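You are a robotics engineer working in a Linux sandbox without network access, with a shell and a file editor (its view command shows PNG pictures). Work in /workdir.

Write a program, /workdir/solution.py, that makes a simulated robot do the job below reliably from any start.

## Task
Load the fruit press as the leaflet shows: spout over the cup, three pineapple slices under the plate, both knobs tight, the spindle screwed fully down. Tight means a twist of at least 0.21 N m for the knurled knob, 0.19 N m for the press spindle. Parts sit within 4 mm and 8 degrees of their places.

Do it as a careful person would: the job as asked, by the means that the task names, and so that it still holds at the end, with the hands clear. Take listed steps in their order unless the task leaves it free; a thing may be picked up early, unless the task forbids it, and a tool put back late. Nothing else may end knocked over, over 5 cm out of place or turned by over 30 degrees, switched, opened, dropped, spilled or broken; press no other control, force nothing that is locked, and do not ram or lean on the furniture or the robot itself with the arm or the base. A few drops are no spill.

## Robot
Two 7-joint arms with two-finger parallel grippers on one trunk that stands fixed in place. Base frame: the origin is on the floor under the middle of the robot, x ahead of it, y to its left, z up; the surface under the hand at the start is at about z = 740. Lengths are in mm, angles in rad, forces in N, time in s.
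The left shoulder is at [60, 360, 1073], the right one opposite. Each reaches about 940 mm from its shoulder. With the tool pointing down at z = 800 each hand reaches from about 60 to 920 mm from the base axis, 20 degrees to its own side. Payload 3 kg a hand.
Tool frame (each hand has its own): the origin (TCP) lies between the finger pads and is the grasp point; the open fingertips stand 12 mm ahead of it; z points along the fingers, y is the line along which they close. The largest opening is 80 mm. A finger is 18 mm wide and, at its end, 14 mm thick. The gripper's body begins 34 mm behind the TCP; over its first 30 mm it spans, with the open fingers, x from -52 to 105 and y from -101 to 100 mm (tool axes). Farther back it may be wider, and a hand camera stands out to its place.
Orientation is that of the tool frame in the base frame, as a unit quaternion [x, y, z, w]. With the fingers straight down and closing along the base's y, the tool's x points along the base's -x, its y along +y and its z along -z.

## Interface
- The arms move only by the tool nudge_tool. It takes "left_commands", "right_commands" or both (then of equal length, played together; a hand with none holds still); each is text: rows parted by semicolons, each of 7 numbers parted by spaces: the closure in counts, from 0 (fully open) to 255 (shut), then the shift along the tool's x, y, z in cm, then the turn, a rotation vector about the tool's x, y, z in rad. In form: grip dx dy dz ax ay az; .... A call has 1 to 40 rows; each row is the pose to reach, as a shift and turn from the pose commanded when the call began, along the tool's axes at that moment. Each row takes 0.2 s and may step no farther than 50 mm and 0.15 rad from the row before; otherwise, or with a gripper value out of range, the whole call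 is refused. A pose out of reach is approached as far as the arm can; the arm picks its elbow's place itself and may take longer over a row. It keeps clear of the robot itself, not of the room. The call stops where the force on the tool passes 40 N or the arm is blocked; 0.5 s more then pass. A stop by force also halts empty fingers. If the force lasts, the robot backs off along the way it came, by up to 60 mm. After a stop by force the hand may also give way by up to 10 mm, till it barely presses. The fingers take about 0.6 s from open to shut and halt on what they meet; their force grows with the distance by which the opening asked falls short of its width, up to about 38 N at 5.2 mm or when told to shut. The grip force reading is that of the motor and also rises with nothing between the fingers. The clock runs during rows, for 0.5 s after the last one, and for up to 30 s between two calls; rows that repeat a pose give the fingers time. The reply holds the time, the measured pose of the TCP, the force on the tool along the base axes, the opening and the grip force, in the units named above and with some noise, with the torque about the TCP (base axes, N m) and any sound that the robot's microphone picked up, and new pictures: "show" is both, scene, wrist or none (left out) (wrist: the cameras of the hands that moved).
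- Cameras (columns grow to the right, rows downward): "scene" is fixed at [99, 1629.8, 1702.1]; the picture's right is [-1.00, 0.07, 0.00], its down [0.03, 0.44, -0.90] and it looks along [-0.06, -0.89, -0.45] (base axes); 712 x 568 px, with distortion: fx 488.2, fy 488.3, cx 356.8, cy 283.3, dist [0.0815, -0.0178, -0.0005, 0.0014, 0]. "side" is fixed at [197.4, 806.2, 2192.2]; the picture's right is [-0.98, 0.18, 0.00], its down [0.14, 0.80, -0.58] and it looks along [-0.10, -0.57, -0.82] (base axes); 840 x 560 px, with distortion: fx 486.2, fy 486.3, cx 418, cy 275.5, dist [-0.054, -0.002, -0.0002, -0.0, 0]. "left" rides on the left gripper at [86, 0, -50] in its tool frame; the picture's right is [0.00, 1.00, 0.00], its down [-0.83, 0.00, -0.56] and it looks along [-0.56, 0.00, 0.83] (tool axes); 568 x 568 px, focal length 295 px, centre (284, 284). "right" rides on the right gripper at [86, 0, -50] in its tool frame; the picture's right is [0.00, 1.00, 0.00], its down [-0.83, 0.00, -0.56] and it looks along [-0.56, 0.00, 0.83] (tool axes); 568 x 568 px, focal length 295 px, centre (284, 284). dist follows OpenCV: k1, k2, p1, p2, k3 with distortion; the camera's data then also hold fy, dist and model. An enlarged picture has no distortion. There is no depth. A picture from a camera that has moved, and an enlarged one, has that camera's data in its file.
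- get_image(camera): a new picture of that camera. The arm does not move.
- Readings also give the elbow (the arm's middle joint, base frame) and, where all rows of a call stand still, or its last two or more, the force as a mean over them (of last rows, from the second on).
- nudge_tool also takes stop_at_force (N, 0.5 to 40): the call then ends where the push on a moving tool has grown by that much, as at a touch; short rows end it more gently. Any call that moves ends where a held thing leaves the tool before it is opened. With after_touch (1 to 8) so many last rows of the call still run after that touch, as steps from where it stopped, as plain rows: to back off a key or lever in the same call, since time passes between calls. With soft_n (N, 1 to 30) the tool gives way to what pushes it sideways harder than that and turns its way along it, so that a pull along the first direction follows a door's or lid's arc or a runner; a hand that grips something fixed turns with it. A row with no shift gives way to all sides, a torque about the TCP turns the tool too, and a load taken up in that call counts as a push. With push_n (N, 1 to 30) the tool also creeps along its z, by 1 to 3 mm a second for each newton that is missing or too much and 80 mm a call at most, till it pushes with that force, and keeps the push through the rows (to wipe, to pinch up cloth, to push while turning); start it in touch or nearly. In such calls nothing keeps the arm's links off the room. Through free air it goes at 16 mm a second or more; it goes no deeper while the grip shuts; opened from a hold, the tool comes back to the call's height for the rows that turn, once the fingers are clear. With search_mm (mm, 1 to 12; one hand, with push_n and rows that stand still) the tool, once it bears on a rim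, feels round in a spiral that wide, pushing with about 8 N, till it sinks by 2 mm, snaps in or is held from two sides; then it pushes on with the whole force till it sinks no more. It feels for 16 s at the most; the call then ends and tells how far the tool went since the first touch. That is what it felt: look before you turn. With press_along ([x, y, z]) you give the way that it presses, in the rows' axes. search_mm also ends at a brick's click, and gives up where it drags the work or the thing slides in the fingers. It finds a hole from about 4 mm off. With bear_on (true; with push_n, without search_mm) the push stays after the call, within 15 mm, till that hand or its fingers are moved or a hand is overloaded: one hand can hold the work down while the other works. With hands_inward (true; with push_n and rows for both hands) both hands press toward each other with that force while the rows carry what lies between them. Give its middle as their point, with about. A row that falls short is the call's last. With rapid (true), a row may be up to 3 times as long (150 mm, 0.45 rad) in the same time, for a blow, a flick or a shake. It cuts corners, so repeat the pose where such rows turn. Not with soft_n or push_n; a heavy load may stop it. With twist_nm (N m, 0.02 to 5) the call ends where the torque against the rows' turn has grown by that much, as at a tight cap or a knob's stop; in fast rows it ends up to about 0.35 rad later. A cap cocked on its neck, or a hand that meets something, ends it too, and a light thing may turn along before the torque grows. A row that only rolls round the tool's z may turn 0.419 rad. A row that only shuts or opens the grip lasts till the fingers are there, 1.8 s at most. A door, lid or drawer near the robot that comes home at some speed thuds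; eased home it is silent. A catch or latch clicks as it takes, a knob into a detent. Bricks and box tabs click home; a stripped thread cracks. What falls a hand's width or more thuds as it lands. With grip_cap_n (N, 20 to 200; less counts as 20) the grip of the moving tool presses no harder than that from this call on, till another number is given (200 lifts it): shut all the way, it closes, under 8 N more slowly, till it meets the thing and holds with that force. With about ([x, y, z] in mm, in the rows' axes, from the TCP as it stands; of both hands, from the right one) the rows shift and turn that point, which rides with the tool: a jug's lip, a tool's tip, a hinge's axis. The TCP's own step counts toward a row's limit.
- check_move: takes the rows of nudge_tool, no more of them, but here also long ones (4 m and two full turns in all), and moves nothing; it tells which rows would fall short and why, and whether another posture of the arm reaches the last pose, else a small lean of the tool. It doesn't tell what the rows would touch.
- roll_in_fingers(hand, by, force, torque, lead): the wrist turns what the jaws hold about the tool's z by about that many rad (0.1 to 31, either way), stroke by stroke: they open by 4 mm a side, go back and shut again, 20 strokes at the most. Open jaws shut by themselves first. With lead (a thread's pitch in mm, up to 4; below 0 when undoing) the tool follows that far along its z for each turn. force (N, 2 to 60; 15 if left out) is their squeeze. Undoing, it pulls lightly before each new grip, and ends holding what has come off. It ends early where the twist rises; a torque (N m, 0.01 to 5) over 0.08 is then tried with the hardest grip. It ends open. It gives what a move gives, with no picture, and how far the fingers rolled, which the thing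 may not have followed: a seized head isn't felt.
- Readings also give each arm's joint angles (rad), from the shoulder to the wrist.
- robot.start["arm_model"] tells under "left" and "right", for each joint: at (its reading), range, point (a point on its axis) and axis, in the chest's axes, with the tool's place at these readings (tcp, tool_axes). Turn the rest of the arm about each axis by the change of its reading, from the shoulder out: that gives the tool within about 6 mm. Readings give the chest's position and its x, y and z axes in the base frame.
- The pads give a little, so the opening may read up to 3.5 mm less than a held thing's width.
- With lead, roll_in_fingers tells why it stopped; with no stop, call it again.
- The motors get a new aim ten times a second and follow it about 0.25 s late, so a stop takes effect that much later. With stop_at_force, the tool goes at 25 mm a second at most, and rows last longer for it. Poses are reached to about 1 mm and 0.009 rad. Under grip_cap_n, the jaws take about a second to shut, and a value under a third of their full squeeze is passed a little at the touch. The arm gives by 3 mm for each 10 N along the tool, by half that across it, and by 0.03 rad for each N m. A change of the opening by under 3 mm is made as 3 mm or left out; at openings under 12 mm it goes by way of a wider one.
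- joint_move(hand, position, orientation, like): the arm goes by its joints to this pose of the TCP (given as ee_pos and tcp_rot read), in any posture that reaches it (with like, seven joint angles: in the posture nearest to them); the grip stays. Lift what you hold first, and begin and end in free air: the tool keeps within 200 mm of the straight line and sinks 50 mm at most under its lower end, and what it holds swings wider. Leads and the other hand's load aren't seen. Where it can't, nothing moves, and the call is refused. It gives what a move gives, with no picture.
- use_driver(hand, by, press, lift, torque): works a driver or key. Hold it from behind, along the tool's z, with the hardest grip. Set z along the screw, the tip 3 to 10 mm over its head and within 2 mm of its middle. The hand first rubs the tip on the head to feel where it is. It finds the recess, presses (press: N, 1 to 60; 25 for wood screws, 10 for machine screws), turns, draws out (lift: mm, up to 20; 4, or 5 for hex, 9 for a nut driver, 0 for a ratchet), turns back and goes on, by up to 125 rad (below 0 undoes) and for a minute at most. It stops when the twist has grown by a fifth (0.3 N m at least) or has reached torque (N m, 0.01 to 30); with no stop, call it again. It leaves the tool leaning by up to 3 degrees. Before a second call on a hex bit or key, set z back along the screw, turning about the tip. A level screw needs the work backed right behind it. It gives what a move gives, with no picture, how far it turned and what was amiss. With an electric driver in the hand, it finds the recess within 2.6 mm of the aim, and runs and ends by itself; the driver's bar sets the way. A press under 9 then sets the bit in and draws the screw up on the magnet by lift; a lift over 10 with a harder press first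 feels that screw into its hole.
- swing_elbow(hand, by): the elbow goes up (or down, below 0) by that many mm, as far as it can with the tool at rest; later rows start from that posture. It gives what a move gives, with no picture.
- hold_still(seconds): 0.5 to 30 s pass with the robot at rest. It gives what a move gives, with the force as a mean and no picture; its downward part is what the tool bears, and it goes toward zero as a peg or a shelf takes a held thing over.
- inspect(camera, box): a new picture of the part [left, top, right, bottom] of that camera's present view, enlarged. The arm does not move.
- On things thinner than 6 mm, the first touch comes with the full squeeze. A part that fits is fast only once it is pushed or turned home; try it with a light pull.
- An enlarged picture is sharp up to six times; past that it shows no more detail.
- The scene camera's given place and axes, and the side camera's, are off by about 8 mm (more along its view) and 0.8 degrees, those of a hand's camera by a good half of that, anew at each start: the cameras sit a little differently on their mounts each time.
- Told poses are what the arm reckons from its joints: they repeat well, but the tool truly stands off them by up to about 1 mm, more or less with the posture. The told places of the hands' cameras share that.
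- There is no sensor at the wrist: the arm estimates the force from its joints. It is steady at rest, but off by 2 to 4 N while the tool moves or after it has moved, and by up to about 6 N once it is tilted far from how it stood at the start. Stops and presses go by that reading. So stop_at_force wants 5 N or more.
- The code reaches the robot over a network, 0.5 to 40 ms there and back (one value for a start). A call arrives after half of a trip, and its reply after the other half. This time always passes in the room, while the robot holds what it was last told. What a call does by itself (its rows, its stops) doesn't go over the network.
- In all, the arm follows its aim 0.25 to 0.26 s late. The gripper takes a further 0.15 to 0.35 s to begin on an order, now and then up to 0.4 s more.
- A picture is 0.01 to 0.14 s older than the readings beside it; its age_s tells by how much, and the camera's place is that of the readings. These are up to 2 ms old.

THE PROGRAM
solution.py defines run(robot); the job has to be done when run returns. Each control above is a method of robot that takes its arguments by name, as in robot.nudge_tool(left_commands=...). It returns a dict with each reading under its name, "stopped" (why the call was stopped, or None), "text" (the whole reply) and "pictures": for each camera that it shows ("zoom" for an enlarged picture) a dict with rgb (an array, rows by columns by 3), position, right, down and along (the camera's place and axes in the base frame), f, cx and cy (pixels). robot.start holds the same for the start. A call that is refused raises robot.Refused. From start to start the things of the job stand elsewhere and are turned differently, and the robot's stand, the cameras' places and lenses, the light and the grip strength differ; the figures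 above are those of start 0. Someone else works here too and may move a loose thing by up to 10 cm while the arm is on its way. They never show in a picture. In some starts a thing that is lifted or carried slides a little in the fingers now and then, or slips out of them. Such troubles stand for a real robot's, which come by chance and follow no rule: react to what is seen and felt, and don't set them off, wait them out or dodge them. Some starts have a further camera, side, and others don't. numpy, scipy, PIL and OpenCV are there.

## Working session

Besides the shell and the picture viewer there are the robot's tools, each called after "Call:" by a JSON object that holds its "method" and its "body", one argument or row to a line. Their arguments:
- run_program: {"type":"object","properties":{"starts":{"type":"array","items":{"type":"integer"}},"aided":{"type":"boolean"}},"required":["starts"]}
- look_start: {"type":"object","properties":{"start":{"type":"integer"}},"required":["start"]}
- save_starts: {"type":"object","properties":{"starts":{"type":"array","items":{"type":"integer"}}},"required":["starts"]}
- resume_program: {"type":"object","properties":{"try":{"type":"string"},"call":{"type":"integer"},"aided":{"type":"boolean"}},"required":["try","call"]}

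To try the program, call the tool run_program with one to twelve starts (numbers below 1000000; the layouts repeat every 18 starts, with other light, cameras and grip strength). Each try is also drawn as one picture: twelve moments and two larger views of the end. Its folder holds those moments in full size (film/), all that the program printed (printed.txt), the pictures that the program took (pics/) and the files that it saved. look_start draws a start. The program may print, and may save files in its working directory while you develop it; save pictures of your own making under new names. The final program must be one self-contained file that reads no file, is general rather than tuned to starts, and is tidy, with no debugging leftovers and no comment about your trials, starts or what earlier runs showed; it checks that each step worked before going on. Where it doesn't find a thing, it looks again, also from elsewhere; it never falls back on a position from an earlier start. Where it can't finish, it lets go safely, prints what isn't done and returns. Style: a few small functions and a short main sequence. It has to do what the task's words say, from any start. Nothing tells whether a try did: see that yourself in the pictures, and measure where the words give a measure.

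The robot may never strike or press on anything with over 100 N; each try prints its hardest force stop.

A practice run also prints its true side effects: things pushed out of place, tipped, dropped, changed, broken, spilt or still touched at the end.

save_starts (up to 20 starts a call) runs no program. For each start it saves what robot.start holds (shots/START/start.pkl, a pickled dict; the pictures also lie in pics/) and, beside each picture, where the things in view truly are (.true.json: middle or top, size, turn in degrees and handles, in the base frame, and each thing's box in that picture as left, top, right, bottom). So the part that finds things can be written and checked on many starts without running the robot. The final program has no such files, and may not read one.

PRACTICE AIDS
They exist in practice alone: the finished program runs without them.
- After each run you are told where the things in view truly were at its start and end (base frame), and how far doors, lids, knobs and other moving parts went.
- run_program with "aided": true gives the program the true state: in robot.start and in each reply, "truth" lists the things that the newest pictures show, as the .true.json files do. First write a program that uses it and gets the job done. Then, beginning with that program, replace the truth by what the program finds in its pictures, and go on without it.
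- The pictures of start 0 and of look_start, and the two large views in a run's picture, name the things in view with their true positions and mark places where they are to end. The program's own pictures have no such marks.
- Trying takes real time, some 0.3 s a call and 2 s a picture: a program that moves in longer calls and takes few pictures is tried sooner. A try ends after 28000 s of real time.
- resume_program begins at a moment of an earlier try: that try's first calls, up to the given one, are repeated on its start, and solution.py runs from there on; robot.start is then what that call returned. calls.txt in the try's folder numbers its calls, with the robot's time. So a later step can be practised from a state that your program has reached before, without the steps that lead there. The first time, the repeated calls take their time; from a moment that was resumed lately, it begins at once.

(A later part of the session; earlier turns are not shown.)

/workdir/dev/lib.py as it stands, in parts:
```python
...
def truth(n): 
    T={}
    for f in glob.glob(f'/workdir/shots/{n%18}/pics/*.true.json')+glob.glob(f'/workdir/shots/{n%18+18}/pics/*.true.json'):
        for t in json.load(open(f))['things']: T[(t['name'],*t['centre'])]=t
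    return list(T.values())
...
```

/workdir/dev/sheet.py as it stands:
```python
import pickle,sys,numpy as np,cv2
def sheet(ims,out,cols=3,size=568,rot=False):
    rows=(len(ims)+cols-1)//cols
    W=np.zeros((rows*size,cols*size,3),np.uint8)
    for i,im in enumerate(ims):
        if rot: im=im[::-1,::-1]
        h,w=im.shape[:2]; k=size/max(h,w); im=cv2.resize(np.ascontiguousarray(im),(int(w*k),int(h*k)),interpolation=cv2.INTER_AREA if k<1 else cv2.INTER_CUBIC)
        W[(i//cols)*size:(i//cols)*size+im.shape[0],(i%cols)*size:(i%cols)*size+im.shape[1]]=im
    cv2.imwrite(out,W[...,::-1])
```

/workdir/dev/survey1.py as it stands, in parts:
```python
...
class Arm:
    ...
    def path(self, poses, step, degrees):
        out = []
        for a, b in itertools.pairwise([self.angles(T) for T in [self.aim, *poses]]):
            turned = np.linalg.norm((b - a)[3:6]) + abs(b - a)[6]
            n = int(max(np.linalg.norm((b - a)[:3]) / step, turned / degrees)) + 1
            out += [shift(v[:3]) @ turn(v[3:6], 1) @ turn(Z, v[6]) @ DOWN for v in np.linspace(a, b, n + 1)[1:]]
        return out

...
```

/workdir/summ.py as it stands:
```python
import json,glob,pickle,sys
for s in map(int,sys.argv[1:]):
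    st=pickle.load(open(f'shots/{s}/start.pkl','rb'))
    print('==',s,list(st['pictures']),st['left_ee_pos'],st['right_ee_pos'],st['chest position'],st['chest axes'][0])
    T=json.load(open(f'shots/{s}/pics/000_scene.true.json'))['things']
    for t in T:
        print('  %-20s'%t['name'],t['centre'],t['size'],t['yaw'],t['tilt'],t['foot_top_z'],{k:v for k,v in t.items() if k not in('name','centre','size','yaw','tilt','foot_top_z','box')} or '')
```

```bash
cd /workdir && cat dev/lib.py dev/t15.py dev/t11.py; cat solution.py | tail -60
```

```text
import sys,pickle,json,glob,time,os,types
sys.path.insert(0,'/workdir/dev')
from sheet import sheet
for f in sorted(glob.glob('/workdir/src/[a-e]_*.py')): exec(compile(open(f).read(),f,'exec'))
np.set_printoptions(precision=2,suppress=True,linewidth=170)
class fake:
    def __init__(s,side): s.side=side; s.mount=np.eye(4)
def load(path):
    S=pickle.load(open(path,'rb')); A={s:fake(s) for s in('left','right')}; V=[]
    for s in S:
        a=A[s['side']]
        if 'pose' in s: a.pose=s['pose']; a.width=s['width']
        else: a.pose=shift(s['tcp']); a.pose[:3,:3]=s['R']; a.width=s['w']
        v=View(a,s); v.tag=s.get('tag'); V.append(v)
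    return A,V
def truth(n): 
    T={}
    for f in glob.glob(f'/workdir/shots/{n%18}/pics/*.true.json')+glob.glob(f'/workdir/shots/{n%18+18}/pics/*.true.json'):
        for t in json.load(open(f))['things']: T[(t['name'],*t['centre'])]=t
    return list(T.values())
def overlay(v,things,others=None,crop=None,k=1,handline=False,dot=14):
    im=cv2.resize(v.rgb,None,fx=k,fy=k,interpolation=cv2.INTER_CUBIC) if k!=1 else v.rgb.copy()
    for t in things:
        P,N,_=v.edges(t,[o for o in (others if others is not None else things) if o is not t])
        for p in (v.pixels(P)+.5)*k-.5: cv2.circle(im,tuple(map(int,(p*16).round())),dot,(255,0,255) if t.kind.colour!='red' else (0,255,255),-1,cv2.LINE_AA,4)
    if handline:
        for p in (v.pixels(carry(v.tool,hand(v.width).points))+.5)*k-.5:
            if abs(p).max()<3000: cv2.circle(im,tuple(map(int,(p*16).round())),12,(0,255,0),-1,cv2.LINE_AA,4)
    if crop is not None:
        c=(v.pixels(crop[0])*k).astype(int); r=int(crop[1]*v.scale(crop[0])*k)
        im=cv2.copyMakeBorder(im,r,r,r,r,cv2.BORDER_CONSTANT); c=np.clip(c,0,568*k); im=im[c[1]:c[1]+2*r,c[0]:c[0]+2*r]
    return im
def mountstr(a): return '%s %s'%(a.mount[:3,3].round(2),rotvec(a.mount).round(2))
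KINDS={k.name:k for k in (FRAME,TRAY,BOARD,CUP,PAN,SLEEVE,SLICE,PLATE,BAR,KNOB,SPINDLE)}
def survey_set(st):
    f=glob.glob(f'/workdir/runs/01[45]_start{st}/shots.pkl')[0]
    A,V=load(f); M,pts=pickle.load(open(f.replace('shots','cal2'),'rb'))
    for s in A: A[s].mount=M[s]
    th=[Thing(KINDS[n],p) for n,p,s in pickle.load(open(f.replace('shots','things'),'rb'))]
    return V,th,pts
def tru(st,name): return [t for t in truth(st) if name in t['name'] and 'leaflet' not in t['name']]
from lib import *
ims=[]
for st in (0,1,2,3,4,5,6,7,8,9,12,13,14,16):
    V,th,pts=survey_set(st); lf=leaflet(pts,740); t=[t for t in truth(st) if 'leaflet' in t['name']][0]
    P=carry(lf.pose,lf.kind.points[lf.kind.points[:,2]>0]); print(st,P.min(0).round(),P.max(0).round(),round(tilt(lf.pose)),'|',t['centre'],t['yaw'])
    S=bare_spots(V,np.array([560,-50,740.])); im=np.dstack([np.clip(S[:,3]*2,0,255).reshape(121,61)]*3).astype(np.uint8); im[S[:,3].reshape(121,61)>=70,0]=0
    im=cv2.resize(im,None,fx=4,fy=4,interpolation=cv2.INTER_NEAREST)
    for x in th+[lf]:
        for p in carry(x.pose,x.kind.points)[::3]: cv2.circle(im,(int((p[0]-255)*.4),int((p[1]+655)*.4)),0,(255,0,0))
    ims.append(im)
cv2.imwrite('pics/o.png',np.vstack([np.hstack(ims[:7]),np.hstack(ims[7:])])[...,::-1])
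from lib import *
NAMES={'frame':'frame','tray':'tray','board':'board','cup':'cup','pan':'pan','sleeve':'sleeve','slice':'slice','plate':'plate','crossbar':'crossbar','knob':'knob','spindle':'spindle'}
fs=sorted(glob.glob('runs/01[45]_start*/shots.pkl'))
for f in fs[int(sys.argv[1])::int(sys.argv[2])]:
    st=int(f.split('start')[1].split('/')[0])
    A,V=load(f); M,pts=pickle.load(open(f.replace('shots','cal2'),'rb'))
    for s in A: A[s].mount=M[s]
    TR=truth(st); things=[]; out=[]
    for kind,n in ((TRAY,1),(BOARD,1),(FRAME,1),(BAR,1),(SLICE,3),(PAN,1),(SLEEVE,1),(CUP,1),(SPINDLE,1),(KNOB,2),(PLATE,1)):
        t=time.time()
        c=search(kind,V,things,np.array([610,-50,740.]),(280,650),kind.rests[:{KNOB:4,PLATE:2}.get(kind,1)],n)
        t=time.time()-t; things+=c[:n]
        tr=[x for x in TR if kind.name in x['name'] and 'leaflet' not in x['name']]
        o=[]
        for th in c[:n]:
            m=carry(th.pose,th.kind.middle); x=min(tr,key=lambda x:np.linalg.norm(m-x['centre']))
            o.append('%.2f d%.0f t%.0f'%(th.score,np.linalg.norm((m-x['centre'])),tilt(th.pose)-x['tilt'])+(' y%.0f'%((bearing(th.pose[:3,0])-x['yaw']+kind.period/2)%kind.period-kind.period/2) if kind.period else ''))
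        out.append('%s %s (%s)'%(kind.name[:3],', '.join(o),'%.2f'%c[n].score if len(c)>n else ''))
    pickle.dump([(t.kind.name,t.pose,t.score) for t in things],open(f.replace('shots','things'),'wb')); print(st,' | '.join(out),flush=True)
            miss = inv(goal) @ self.pose
            if np.linalg.norm(miss[:3, 3]) < 2.5 and np.linalg.norm(rotvec(miss)) < 1.5:
                self.aim = goal @ shift(miss[:3, 3] / 4) @ turn(rotvec(miss), 1 / 4)
        return reply

    def angles(self, T):
        """Position, lean and heading, the heading counted within the wrist's range."""
        lean = swing(-Z, T[:3, 2])
        middle = bearing(T[:3, 3] - self.shoulder) - 45 * self.sign
        heading = bearing((turn(lean, -1) @ T @ DOWN)[:3, 0])
        return np.r_[T[:3, 3], lean, (heading - middle + 180) % 360 - 180 + middle]

    def path(self, poses, step, degrees):
        out = []
        for a, b in itertools.pairwise([self.angles(T) for T in [self.aim, *poses]]):
            turned = np.linalg.norm((b - a)[3:6]) + abs(b - a)[6]
            n = int(max(np.linalg.norm((b - a)[:3]) / step, turned / degrees)) + 1
            out += [shift(v[:3]) @ turn(v[3:6], 1) @ turn(Z, v[6]) @ DOWN for v in np.linspace(a, b, n + 1)[1:]]
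        return out

    def rows(self, poses):
        rows, last = [], np.zeros(3)
        for T in poses:
            D = inv(self.aim) @ T
            w = np.radians(rotvec(D))
            last = min(w, w - 2 * np.pi * unit(w), key=lambda v: np.linalg.norm(v - last))
            rows.append('%d %.3f %.3f %.3f %.5f %.5f %.5f' % (self.grip, *D[:3, 3] / 10, *last))
        return {self.side + '_commands': ';'.join(rows)}

    def reaches(self, *poses):
        try:
            return 'every row is in reach' in self.robot.check_move(**self.rows(self.path(poses, 400, 60)))['text']
        except self.robot.Refused:
            return False

    def move(self, *poses, step=45, **options):
        """Go through the poses; tells why the arm stopped early, if it did."""
        path = self.path(poses, step, 8) + [poses[-1]]
        for i in range(0, len(path), 40):
            part = path[i:i + 40]
            reply = self.read(self.robot.nudge_tool(**self.rows(part), **options), part[-1])
            if reply['stopped']:
                return reply['stopped']

    def open_to(self, width, **options):
        self.grip = round(255 * (1 - min(width, 80) / 80))
        self.read(self.robot.nudge_tool(**self.rows([self.aim]), **options), self.aim)
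import pickle,time
SURVEY=[(500,400,1060,0,20),(620,420,1020,-75,5),(640,300,1020,70,25),(600,200,1040,20,38),(470,120,1000,-10,-12),(660,60,1010,-100,22),(560,40,1000,25,10)]
def run(robot):
    L,R=Arm(robot,'left'),Arm(robot,'right'); S=[]
    for a in (R,L): a.move(shift(400,a.sign*450,1080)@DOWN)
    for a in (L,R):
        for x,y,z,yaw,t in SURVEY:
            T=shift(x,a.sign*y,z)@turn(Z,a.sign*yaw)@turn(Y,t)@DOWN
            t0=time.time(); ok=a.reaches(T); t1=time.time()
            st=a.move(T) if ok else 'unreachable'; t2=time.time()
            r=robot.get_image(camera=a.side); p=dict(r['pictures'][a.side]); p.update(side=a.side,pose=a.pose,width=a.width,truth=r.get('truth')); S.append(p)
        a.move(shift(400,a.sign*450,1080)@DOWN)
    pickle.dump(S,open('shots.pkl','wb'))
```

```bash
cd /workdir && export OMP_NUM_THREADS=1; python3 - <<'E'
import sys; sys.path.insert(0,'dev')
from lib import *
for st in range(18):
    print(st,[ (t['name'],t['centre'],t.get('yaw'),t.get('tilt')) for t in truth(st) if not any(k in t['name'] for k in ('slice','knob','tray','board','cup','pan','sleeve','plate','crossbar','spindle','frame')) or 'leaf' in t['name']])
E
python3 summ.py 0 1
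```

```text
0 [('fruit press leaflet', [967.0, -32.0, 873.0], -93.0, 0)]
1 []
2 [('fruit press leaflet', [919.0, -65.0, 873.0], -92.0, 0)]
3 [('fruit press leaflet', [931.0, 9.0, 873.0], -91.0, 0)]
4 [('fruit press leaflet', [859.0, -120.0, 873.0], -90.0, 0)]
5 [('fruit press leaflet', [876.0, -199.0, 873.0], -90.0, 0)]
6 []
7 [('fruit press leaflet', [912.0, -140.0, 873.0], -92.0, 0)]
8 [('fruit press leaflet', [871.0, -66.0, 873.0], -91.0, 0)]
9 [('fruit press leaflet', [864.0, -167.0, 873.0], -91.0, 0), ('fruit press leaflet', [864.0, -168.0, 873.0], -91.0, 0)]
10 [('fruit press leaflet', [922.0, -159.0, 873.0], -88.0, 0)]
11 [('fruit press leaflet', [975.0, -130.0, 873.0], -91.0, 0)]
12 [('fruit press leaflet', [867.0, -82.0, 873.0], -90.0, 0), ('fruit press leaflet', [867.0, -81.0, 873.0], -90.0, 0)]
13 [('fruit press leaflet', [925.0, -5.0, 873.0], -92.0, 0)]
14 [('fruit press leaflet', [905.0, -210.0, 873.0], -90.0, 0)]
15 [('fruit press leaflet', [878.0, -20.0, 873.0], -90.0, 0)]
16 []
17 []
== 0 ['scene', 'right', 'left', 'side'] [464.9, 221.1, 1016.3] [621.8, -244.2, 1005.7] [0.0, -0.1, 1073.0] [1.0, 0.0004, 0.0]
  fruit press frame    [673.0, -36.0, 829.0] [190.0, 210.0, 178.0] 1.0 0 [740.0, 918.0] 
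  juice cup            [725.0, 305.0, 764.0] [52.0, 52.0, 40.0] -90.0 0 [744.0, 784.0] 
  spouted juice pan    [747.0, 157.0, 755.0] [100.0, 129.0, 22.0] -90.0 0 [744.0, 766.0] 
  perforated sleeve    [785.0, 265.0, 779.0] [70.0, 70.0, 70.0] -90.0 0 [744.0, 814.0] 
  pineapple slice      [638.0, 301.0, 752.0] [58.0, 58.0, 17.0] -90.0 0 [744.0, 761.0] 
  pineapple slice      [502.0, 183.0, 748.0] [58.0, 58.0, 17.0] -27.0 0 [740.0, 757.0] 
  pineapple slice      [629.0, 161.0, 752.0] [58.0, 58.0, 17.0] -163.0 0 [744.0, 761.0] 
  press plate          [555.0, -463.0, 757.0] [62.0, 62.0, 23.0] 93.0 11 [739.0, 775.0] 
  press crossbar       [703.0, -350.0, 770.0] [168.0, 28.0, 20.0] -97.0 0 [760.0, 780.0] 
  knurled knob         [815.0, -441.0, 754.0] [30.0, 30.0, 18.0] -20.0 53 [734.0, 773.0] 
  knurled knob         [597.0, -399.0, 759.0] [30.0, 30.0, 18.0] 88.0 0 [750.0, 768.0] 
  press spindle        [631.0, -241.0, 765.0] [54.0, 54.0, 90.0] 100.0 69 [724.0, 807.0] 
  press parts board    [703.0, -350.0, 765.0] [240.0, 220.0, 50.0] -97.0 0 [740.0, 790.0] 
  red press tray       [710.0, 215.0, 745.0] [260.0, 240.0, 10.0] -90.0 0 [740.0, 750.0] 
  fruit press leaflet  [967.0, -32.0, 873.0] [420.0, 193.0, 265.0] -93.0 0 [740.0, 1005.0] 
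== 1 ['scene', 'right', 'left', 'side'] [538.7, 136.9, 1033.2] [516.7, -312.5, 1053.2] [-0.0, 0.1, 1073.1] [1.0, 0.0004, 0.0]
  fruit press frame    [648.0, -180.0, 829.0] [190.0, 210.0, 178.0] -90.0 0 [740.0, 918.0] 
  juice cup            [675.0, 155.0, 764.0] [52.0, 52.0, 40.0] -90.0 0 [744.0, 784.0] 
  spouted juice pan    [697.0, 7.0, 755.0] [100.0, 129.0, 22.0] -90.0 0 [744.0, 766.0] 
  perforated sleeve    [735.0, 115.0, 779.0] [70.0, 70.0, 70.0] -90.0 0 [744.0, 814.0] 
  pineapple slice      [526.0, 223.0, 748.0] [58.0, 58.0, 17.0] -50.0 0 [740.0, 757.0] 
  pineapple slice      [412.0, 38.0, 748.0] [58.0, 58.0, 17.0] 127.0 0 [740.0, 757.0] 
  pineapple slice      [588.0, -21.0, 752.0] [58.0, 58.0, 17.0] 10.0 0 [744.0, 761.0] 
  press plate          [571.0, -614.0, 751.0] [62.0, 62.0, 23.0] -47.0 0 [740.0, 763.0] 
  press crossbar       [659.0, -458.0, 770.0] [168.0, 28.0, 20.0] -93.0 0 [760.0, 780.0] 
  knurled knob         [563.0, -362.0, 759.0] [30.0, 30.0, 18.0] -146.0 0 [750.0, 768.0] 
  knurled knob         [503.0, -511.0, 749.0] [30.0, 30.0, 18.0] 116.0 0 [740.0, 758.0] 
  press spindle        [760.0, -358.0, 764.0] [54.0, 54.0, 90.0] 45.0 67 [718.0, 810.0] 
  red press tray       [660.0, 65.0, 745.0] [260.0, 240.0, 10.0] -90.0 0 [740.0, 750.0] 
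  press parts board    [659.0, -458.0, 765.0] [240.0, 220.0, 50.0] -93.0 0 [740.0, 790.0] 
```

View /workdir/start0/pics/000_side.png

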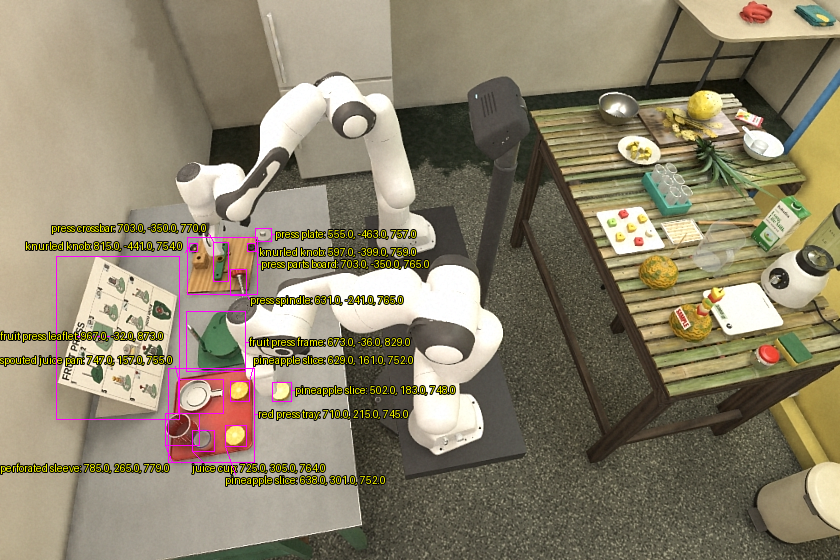

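```bash
cd /workdir && export OMP_NUM_THREADS=1; sed -i "s/t=\[t for t in truth(st) if 'leaflet' in t\['name'\]\]\[0\]/t=([t for t in truth(st) if 'leaflet' in t['name']]+[dict(centre=0,yaw=0)])[0]/" dev/t15.py && python3 dev/t15.py; python3 - <<'E'
import cv2,numpy as np
ims=[cv2.resize(cv2.imread(f'/workdir/shots/{s}/pics/000_scene.png'),(520,415)) for s in (1,6,16,17)]
cv2.imwrite('/workdir/pics/o2.png',np.vstack([np.hstack(ims[:2]),np.hstack(ims[2:])]))
E
```

```text
0 [ 854. -254.  742.] [1052.  215. 1036.] 60 | [967.0, -32.0, 873.0] -93.0
1 [ 820. -403.  742.] [ 997.   59. 1036.] 60 | 0 0
2 [ 810. -267.  742.] [ 994.  198. 1036.] 60 | [919.0, -65.0, 873.0] -92.0
3 [ 824. -218.  742.] [1000.  244. 1036.] 60 | [931.0, 9.0, 873.0] -91.0
4 [ 755. -323.  742.] [ 931.  139. 1036.] 60 | [859.0, -120.0, 873.0] -90.0
5 [ 772. -405.  742.] [ 945.   56. 1037.] 60 | [876.0, -199.0, 873.0] -90.0
6 [ 868. -208.  742.] [1039.  252. 1036.] 60 | 0 0
7 [ 800. -352.  742.] [ 991.  115. 1035.] 60 | [912.0, -140.0, 873.0] -92.0
8 [ 766. -266.  742.] [ 942.  196. 1036.] 60 | [871.0, -66.0, 873.0] -91.0
9 [ 757. -385.  742.] [ 936.   79. 1037.] 60 | [864.0, -167.0, 873.0] -91.0
12 [ 764. -281.  742.] [ 936.  179. 1036.] 60 | [867.0, -82.0, 873.0] -90.0
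13 [ 816. -230.  742.] [1001.  235. 1036.] 60 | [925.0, -5.0, 873.0] -92.0
14 [ 803. -435.  742.] [ 973.   26. 1037.] 60 | [905.0, -210.0, 873.0] -90.0
16 [ 841. -243.  742.] [1022.  220. 1035.] 59 | 0 0
```

View /workdir/pics/o2.png

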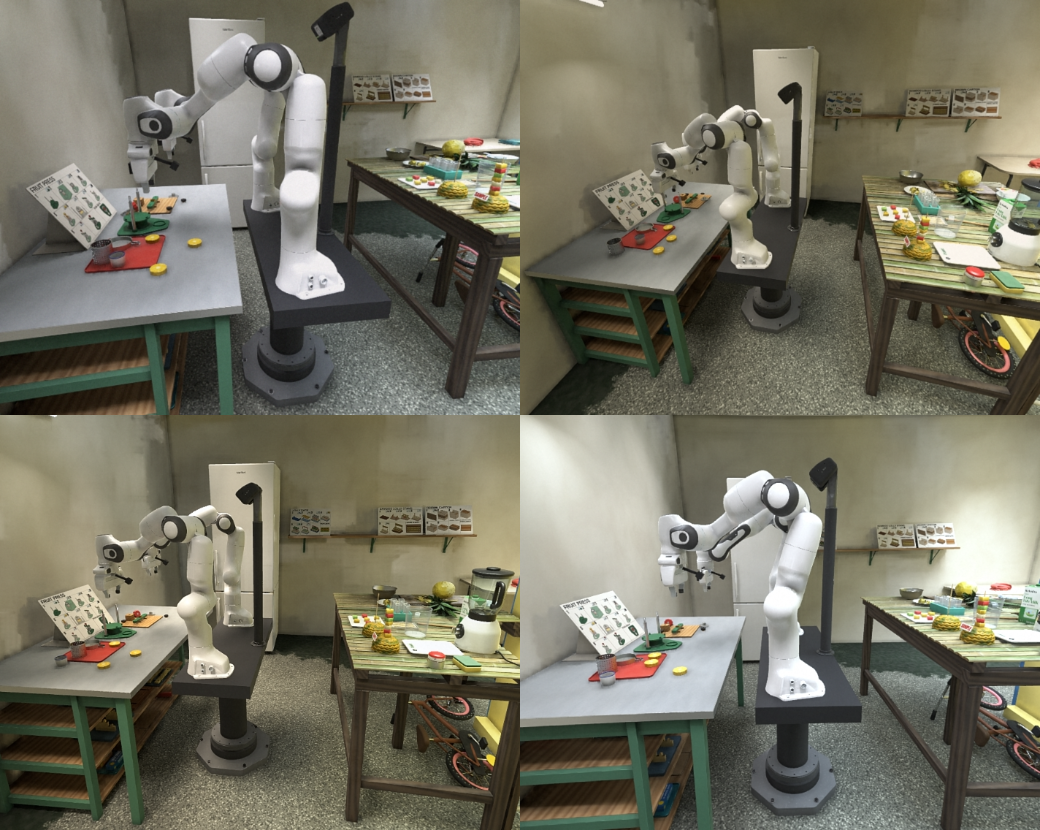

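View /workdir/pics/o.png

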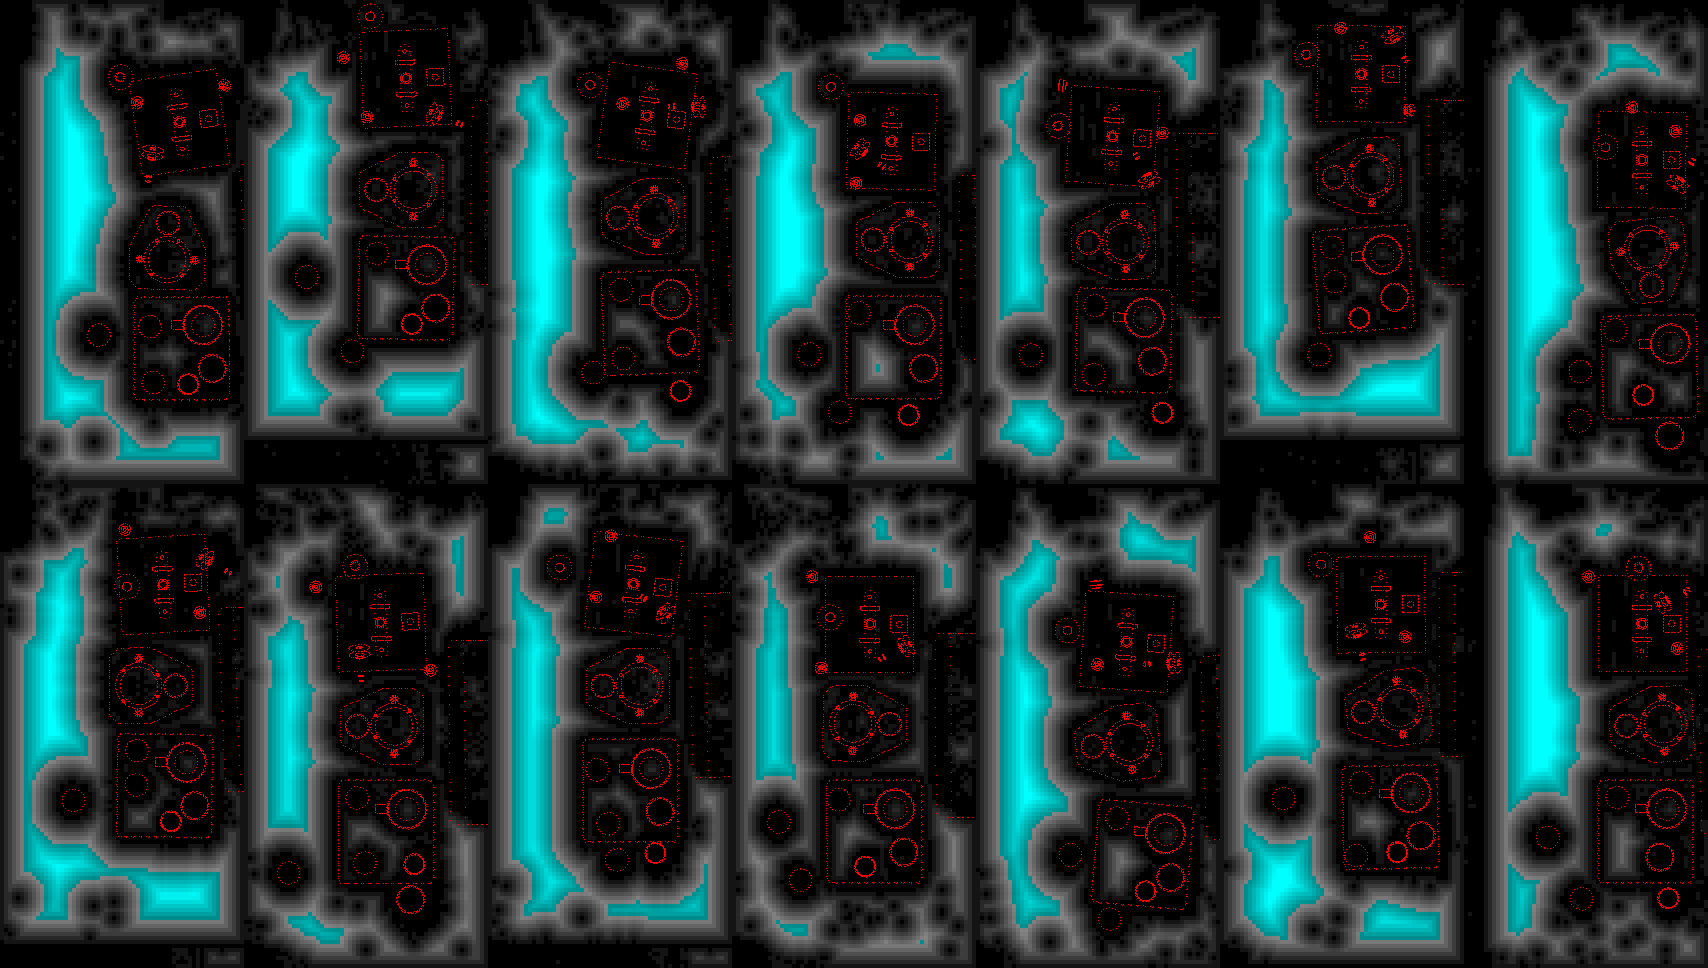

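```bash
cd /workdir && ls runs/010_start0 runs/015_start0 runs/015_start0/pics | head -60; grep -n "roll_in" -B3 -A6 runs/010_start0/solution.py | tail -40; grep -n "stop_at_force=5" -B8 -A8 runs/012_start0/solution.py | tail -40; tail -c 1500 runs/010_start0/printed.txt; du -sh runs; df -h . | tail -1
```

```text
runs/010_start0:
calls.txt
film
film.png
pics
printed.txt
shots.pkl
solution.py

runs/015_start0:
cal.pkl
cal2.pkl
calls.txt
film
film.png
pics
printed.txt
shots.pkl
solution.py
things.pkl

runs/015_start0/pics:
000_left.json
000_left.png
000_right.json
000_right.png
000_scene.json
000_scene.png
000_side.json
000_side.png
006_left.json
006_left.png
009_left.json
009_left.png
013_left.json
013_left.png
016_left.json
016_left.png
020_left.json
020_left.png
023_left.json
023_left.png
027_left.json
027_left.png
031_right.json
031_right.png
035_right.json
035_right.png
039_right.json
039_right.png
042_right.json
042_right.png
046_right.json
046_right.png
049_right.json
049_right.png
053_right.json
053_right.png
78-    if r['stopped']: return
79-    tr(A,'spindle'); grip(A,0); tr(A,'spindle'); A.move([*O[:2],A.p[2]+1],DOWN,stop_at_force=10); tr(A,'spindle'); snap(A,'top')
80-    for i in range(7):
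81:        r=A.read(robot.roll_in_fingers(hand='right',by=12,lead=4,torque=0.3)); said(r,A); tr(A,'spindle','plate','slice')
82-        if r['stopped']: break
83-    snap(A,'done')
84-    for t in (0.3,0.45,0.7):
85:        r=A.read(robot.roll_in_fingers(hand='right',by=3,lead=4,torque=t)); said(r,A); tr(A,'spindle','plate','frame')
86-    A.move([*O[:2],1080]); snap(A,'end')
55-    O=np.array([672.0,-6,740]); R2=rz(-20)@DOWN
56-    def inside():
57-        r=robot.get_image(camera='left')
58-        print('   IN',[(t['name'][-6:],t['centre'],t['tilt'],t['yaw']) for t in r['truth'] if ('slice' in t['name'] or 'sleeve' in t['name']) and t['centre'][2]>790])
59-    p,R=lookpose(O+115*Z,130,-20,30); L.move(p,R); snap(L,'look'); snap(L,'lookz',[184,184,384,384])
60-    L.move([*O[:2],930],R2); grip(L,0)
61-    for d in ([3,0,0],[0,-3,0],[-3,3,0]):
62-        d=np.array(d)
63:        L.move(O+135*Z-d/2,R2); L.move(O+122*Z-d/2,R2,stop_at_force=5,step=2); inside()
64-        L.move(L.p+d,R2,step=1,hold=1); inside(); L.move(L.p+8*Z); inside()
65-    L.move([*O[:2],960],R2,grip=0)
66-    p,R=lookpose(O+115*Z,130,-20,30); L.move(p,R); snap(L,'look'); snap(L,'lookz',[184,184,384,384])
 -6.0, 812.0] -47.0 0 [804.0, 821.0] {}
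   TRUE pineapple slice [669.0, -9.0, 829.0] 180.0 0 [821.0, 838.0] {}
   TRUE press plate [671.0, -6.0, 866.0] 113.0 0 [855.0, 878.0] {}
   TRUE press spindle [671.0, -6.0, 924.0] -123.0 0 [879.0, 969.0] {}
  >> the twist at the wrist rose to the torque asked for {'time': 650.0, 'fingers rolled': 0.017, 'strokes': 2} [671.   -6.4 960.8] [-2.6 -0.1 -2.4] [0.02, -0.16, -0.15] 67.7
   TRUE fruit press frame [673.0, -36.0, 829.0] 1.0 0 [740.0, 918.0] {}
   TRUE press plate [671.0, -6.0, 866.0] 113.0 0 [855.0, 878.0] {}
   TRUE press spindle [671.0, -6.0, 924.0] -120.0 0 [879.0, 969.0] {}
  >> the twist at the wrist rose to the torque asked for {'time': 663.5, 'fingers rolled': 0.017, 'strokes': 2} [670.7  -6.1 960.8] [-1.3  0.3 -1.3] [-0.16, -0.17, -0.08] 68.2
   TRUE fruit press frame [673.0, -36.0, 829.0] 1.0 0 [740.0, 918.0] {}
   TRUE press plate [671.0, -6.0, 866.0] 113.0 0 [855.0, 878.0] {}
   TRUE press spindle [671.0, -6.0, 924.0] -123.0 0 [879.0, 969.0] {}
  >> None {'time': 691.5, 'fingers rolled': 2.985, 'strokes': 3} [671.9  -7.2 961.3] [-3.3 -1.2 -0.9] [0.04, -0.49, -0.14] 67.2
   TRUE fruit press frame [673.0, -36.0, 829.0] 1.0 0 [740.0, 918.0] {}
   TRUE press plate [671.0, -6.0, 866.0] 112.0 0 [855.0, 878.0] {}
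   TRUE press spindle [671.0, -6.0, 924.0] -123.0 0 [879.0, 969.0] {}
right to [ 671.5   -6.2 1080. ] at [ 671.3   -6.4 1080.4] F [-2.5  0.4 -2.3] w 0.0 stop None q [0.614, 0.511, -0.131, 1.328, 0.093, 1.306, 1.824]
668M	runs
/dev/vda        252G  2.6G   79G   4% /
```

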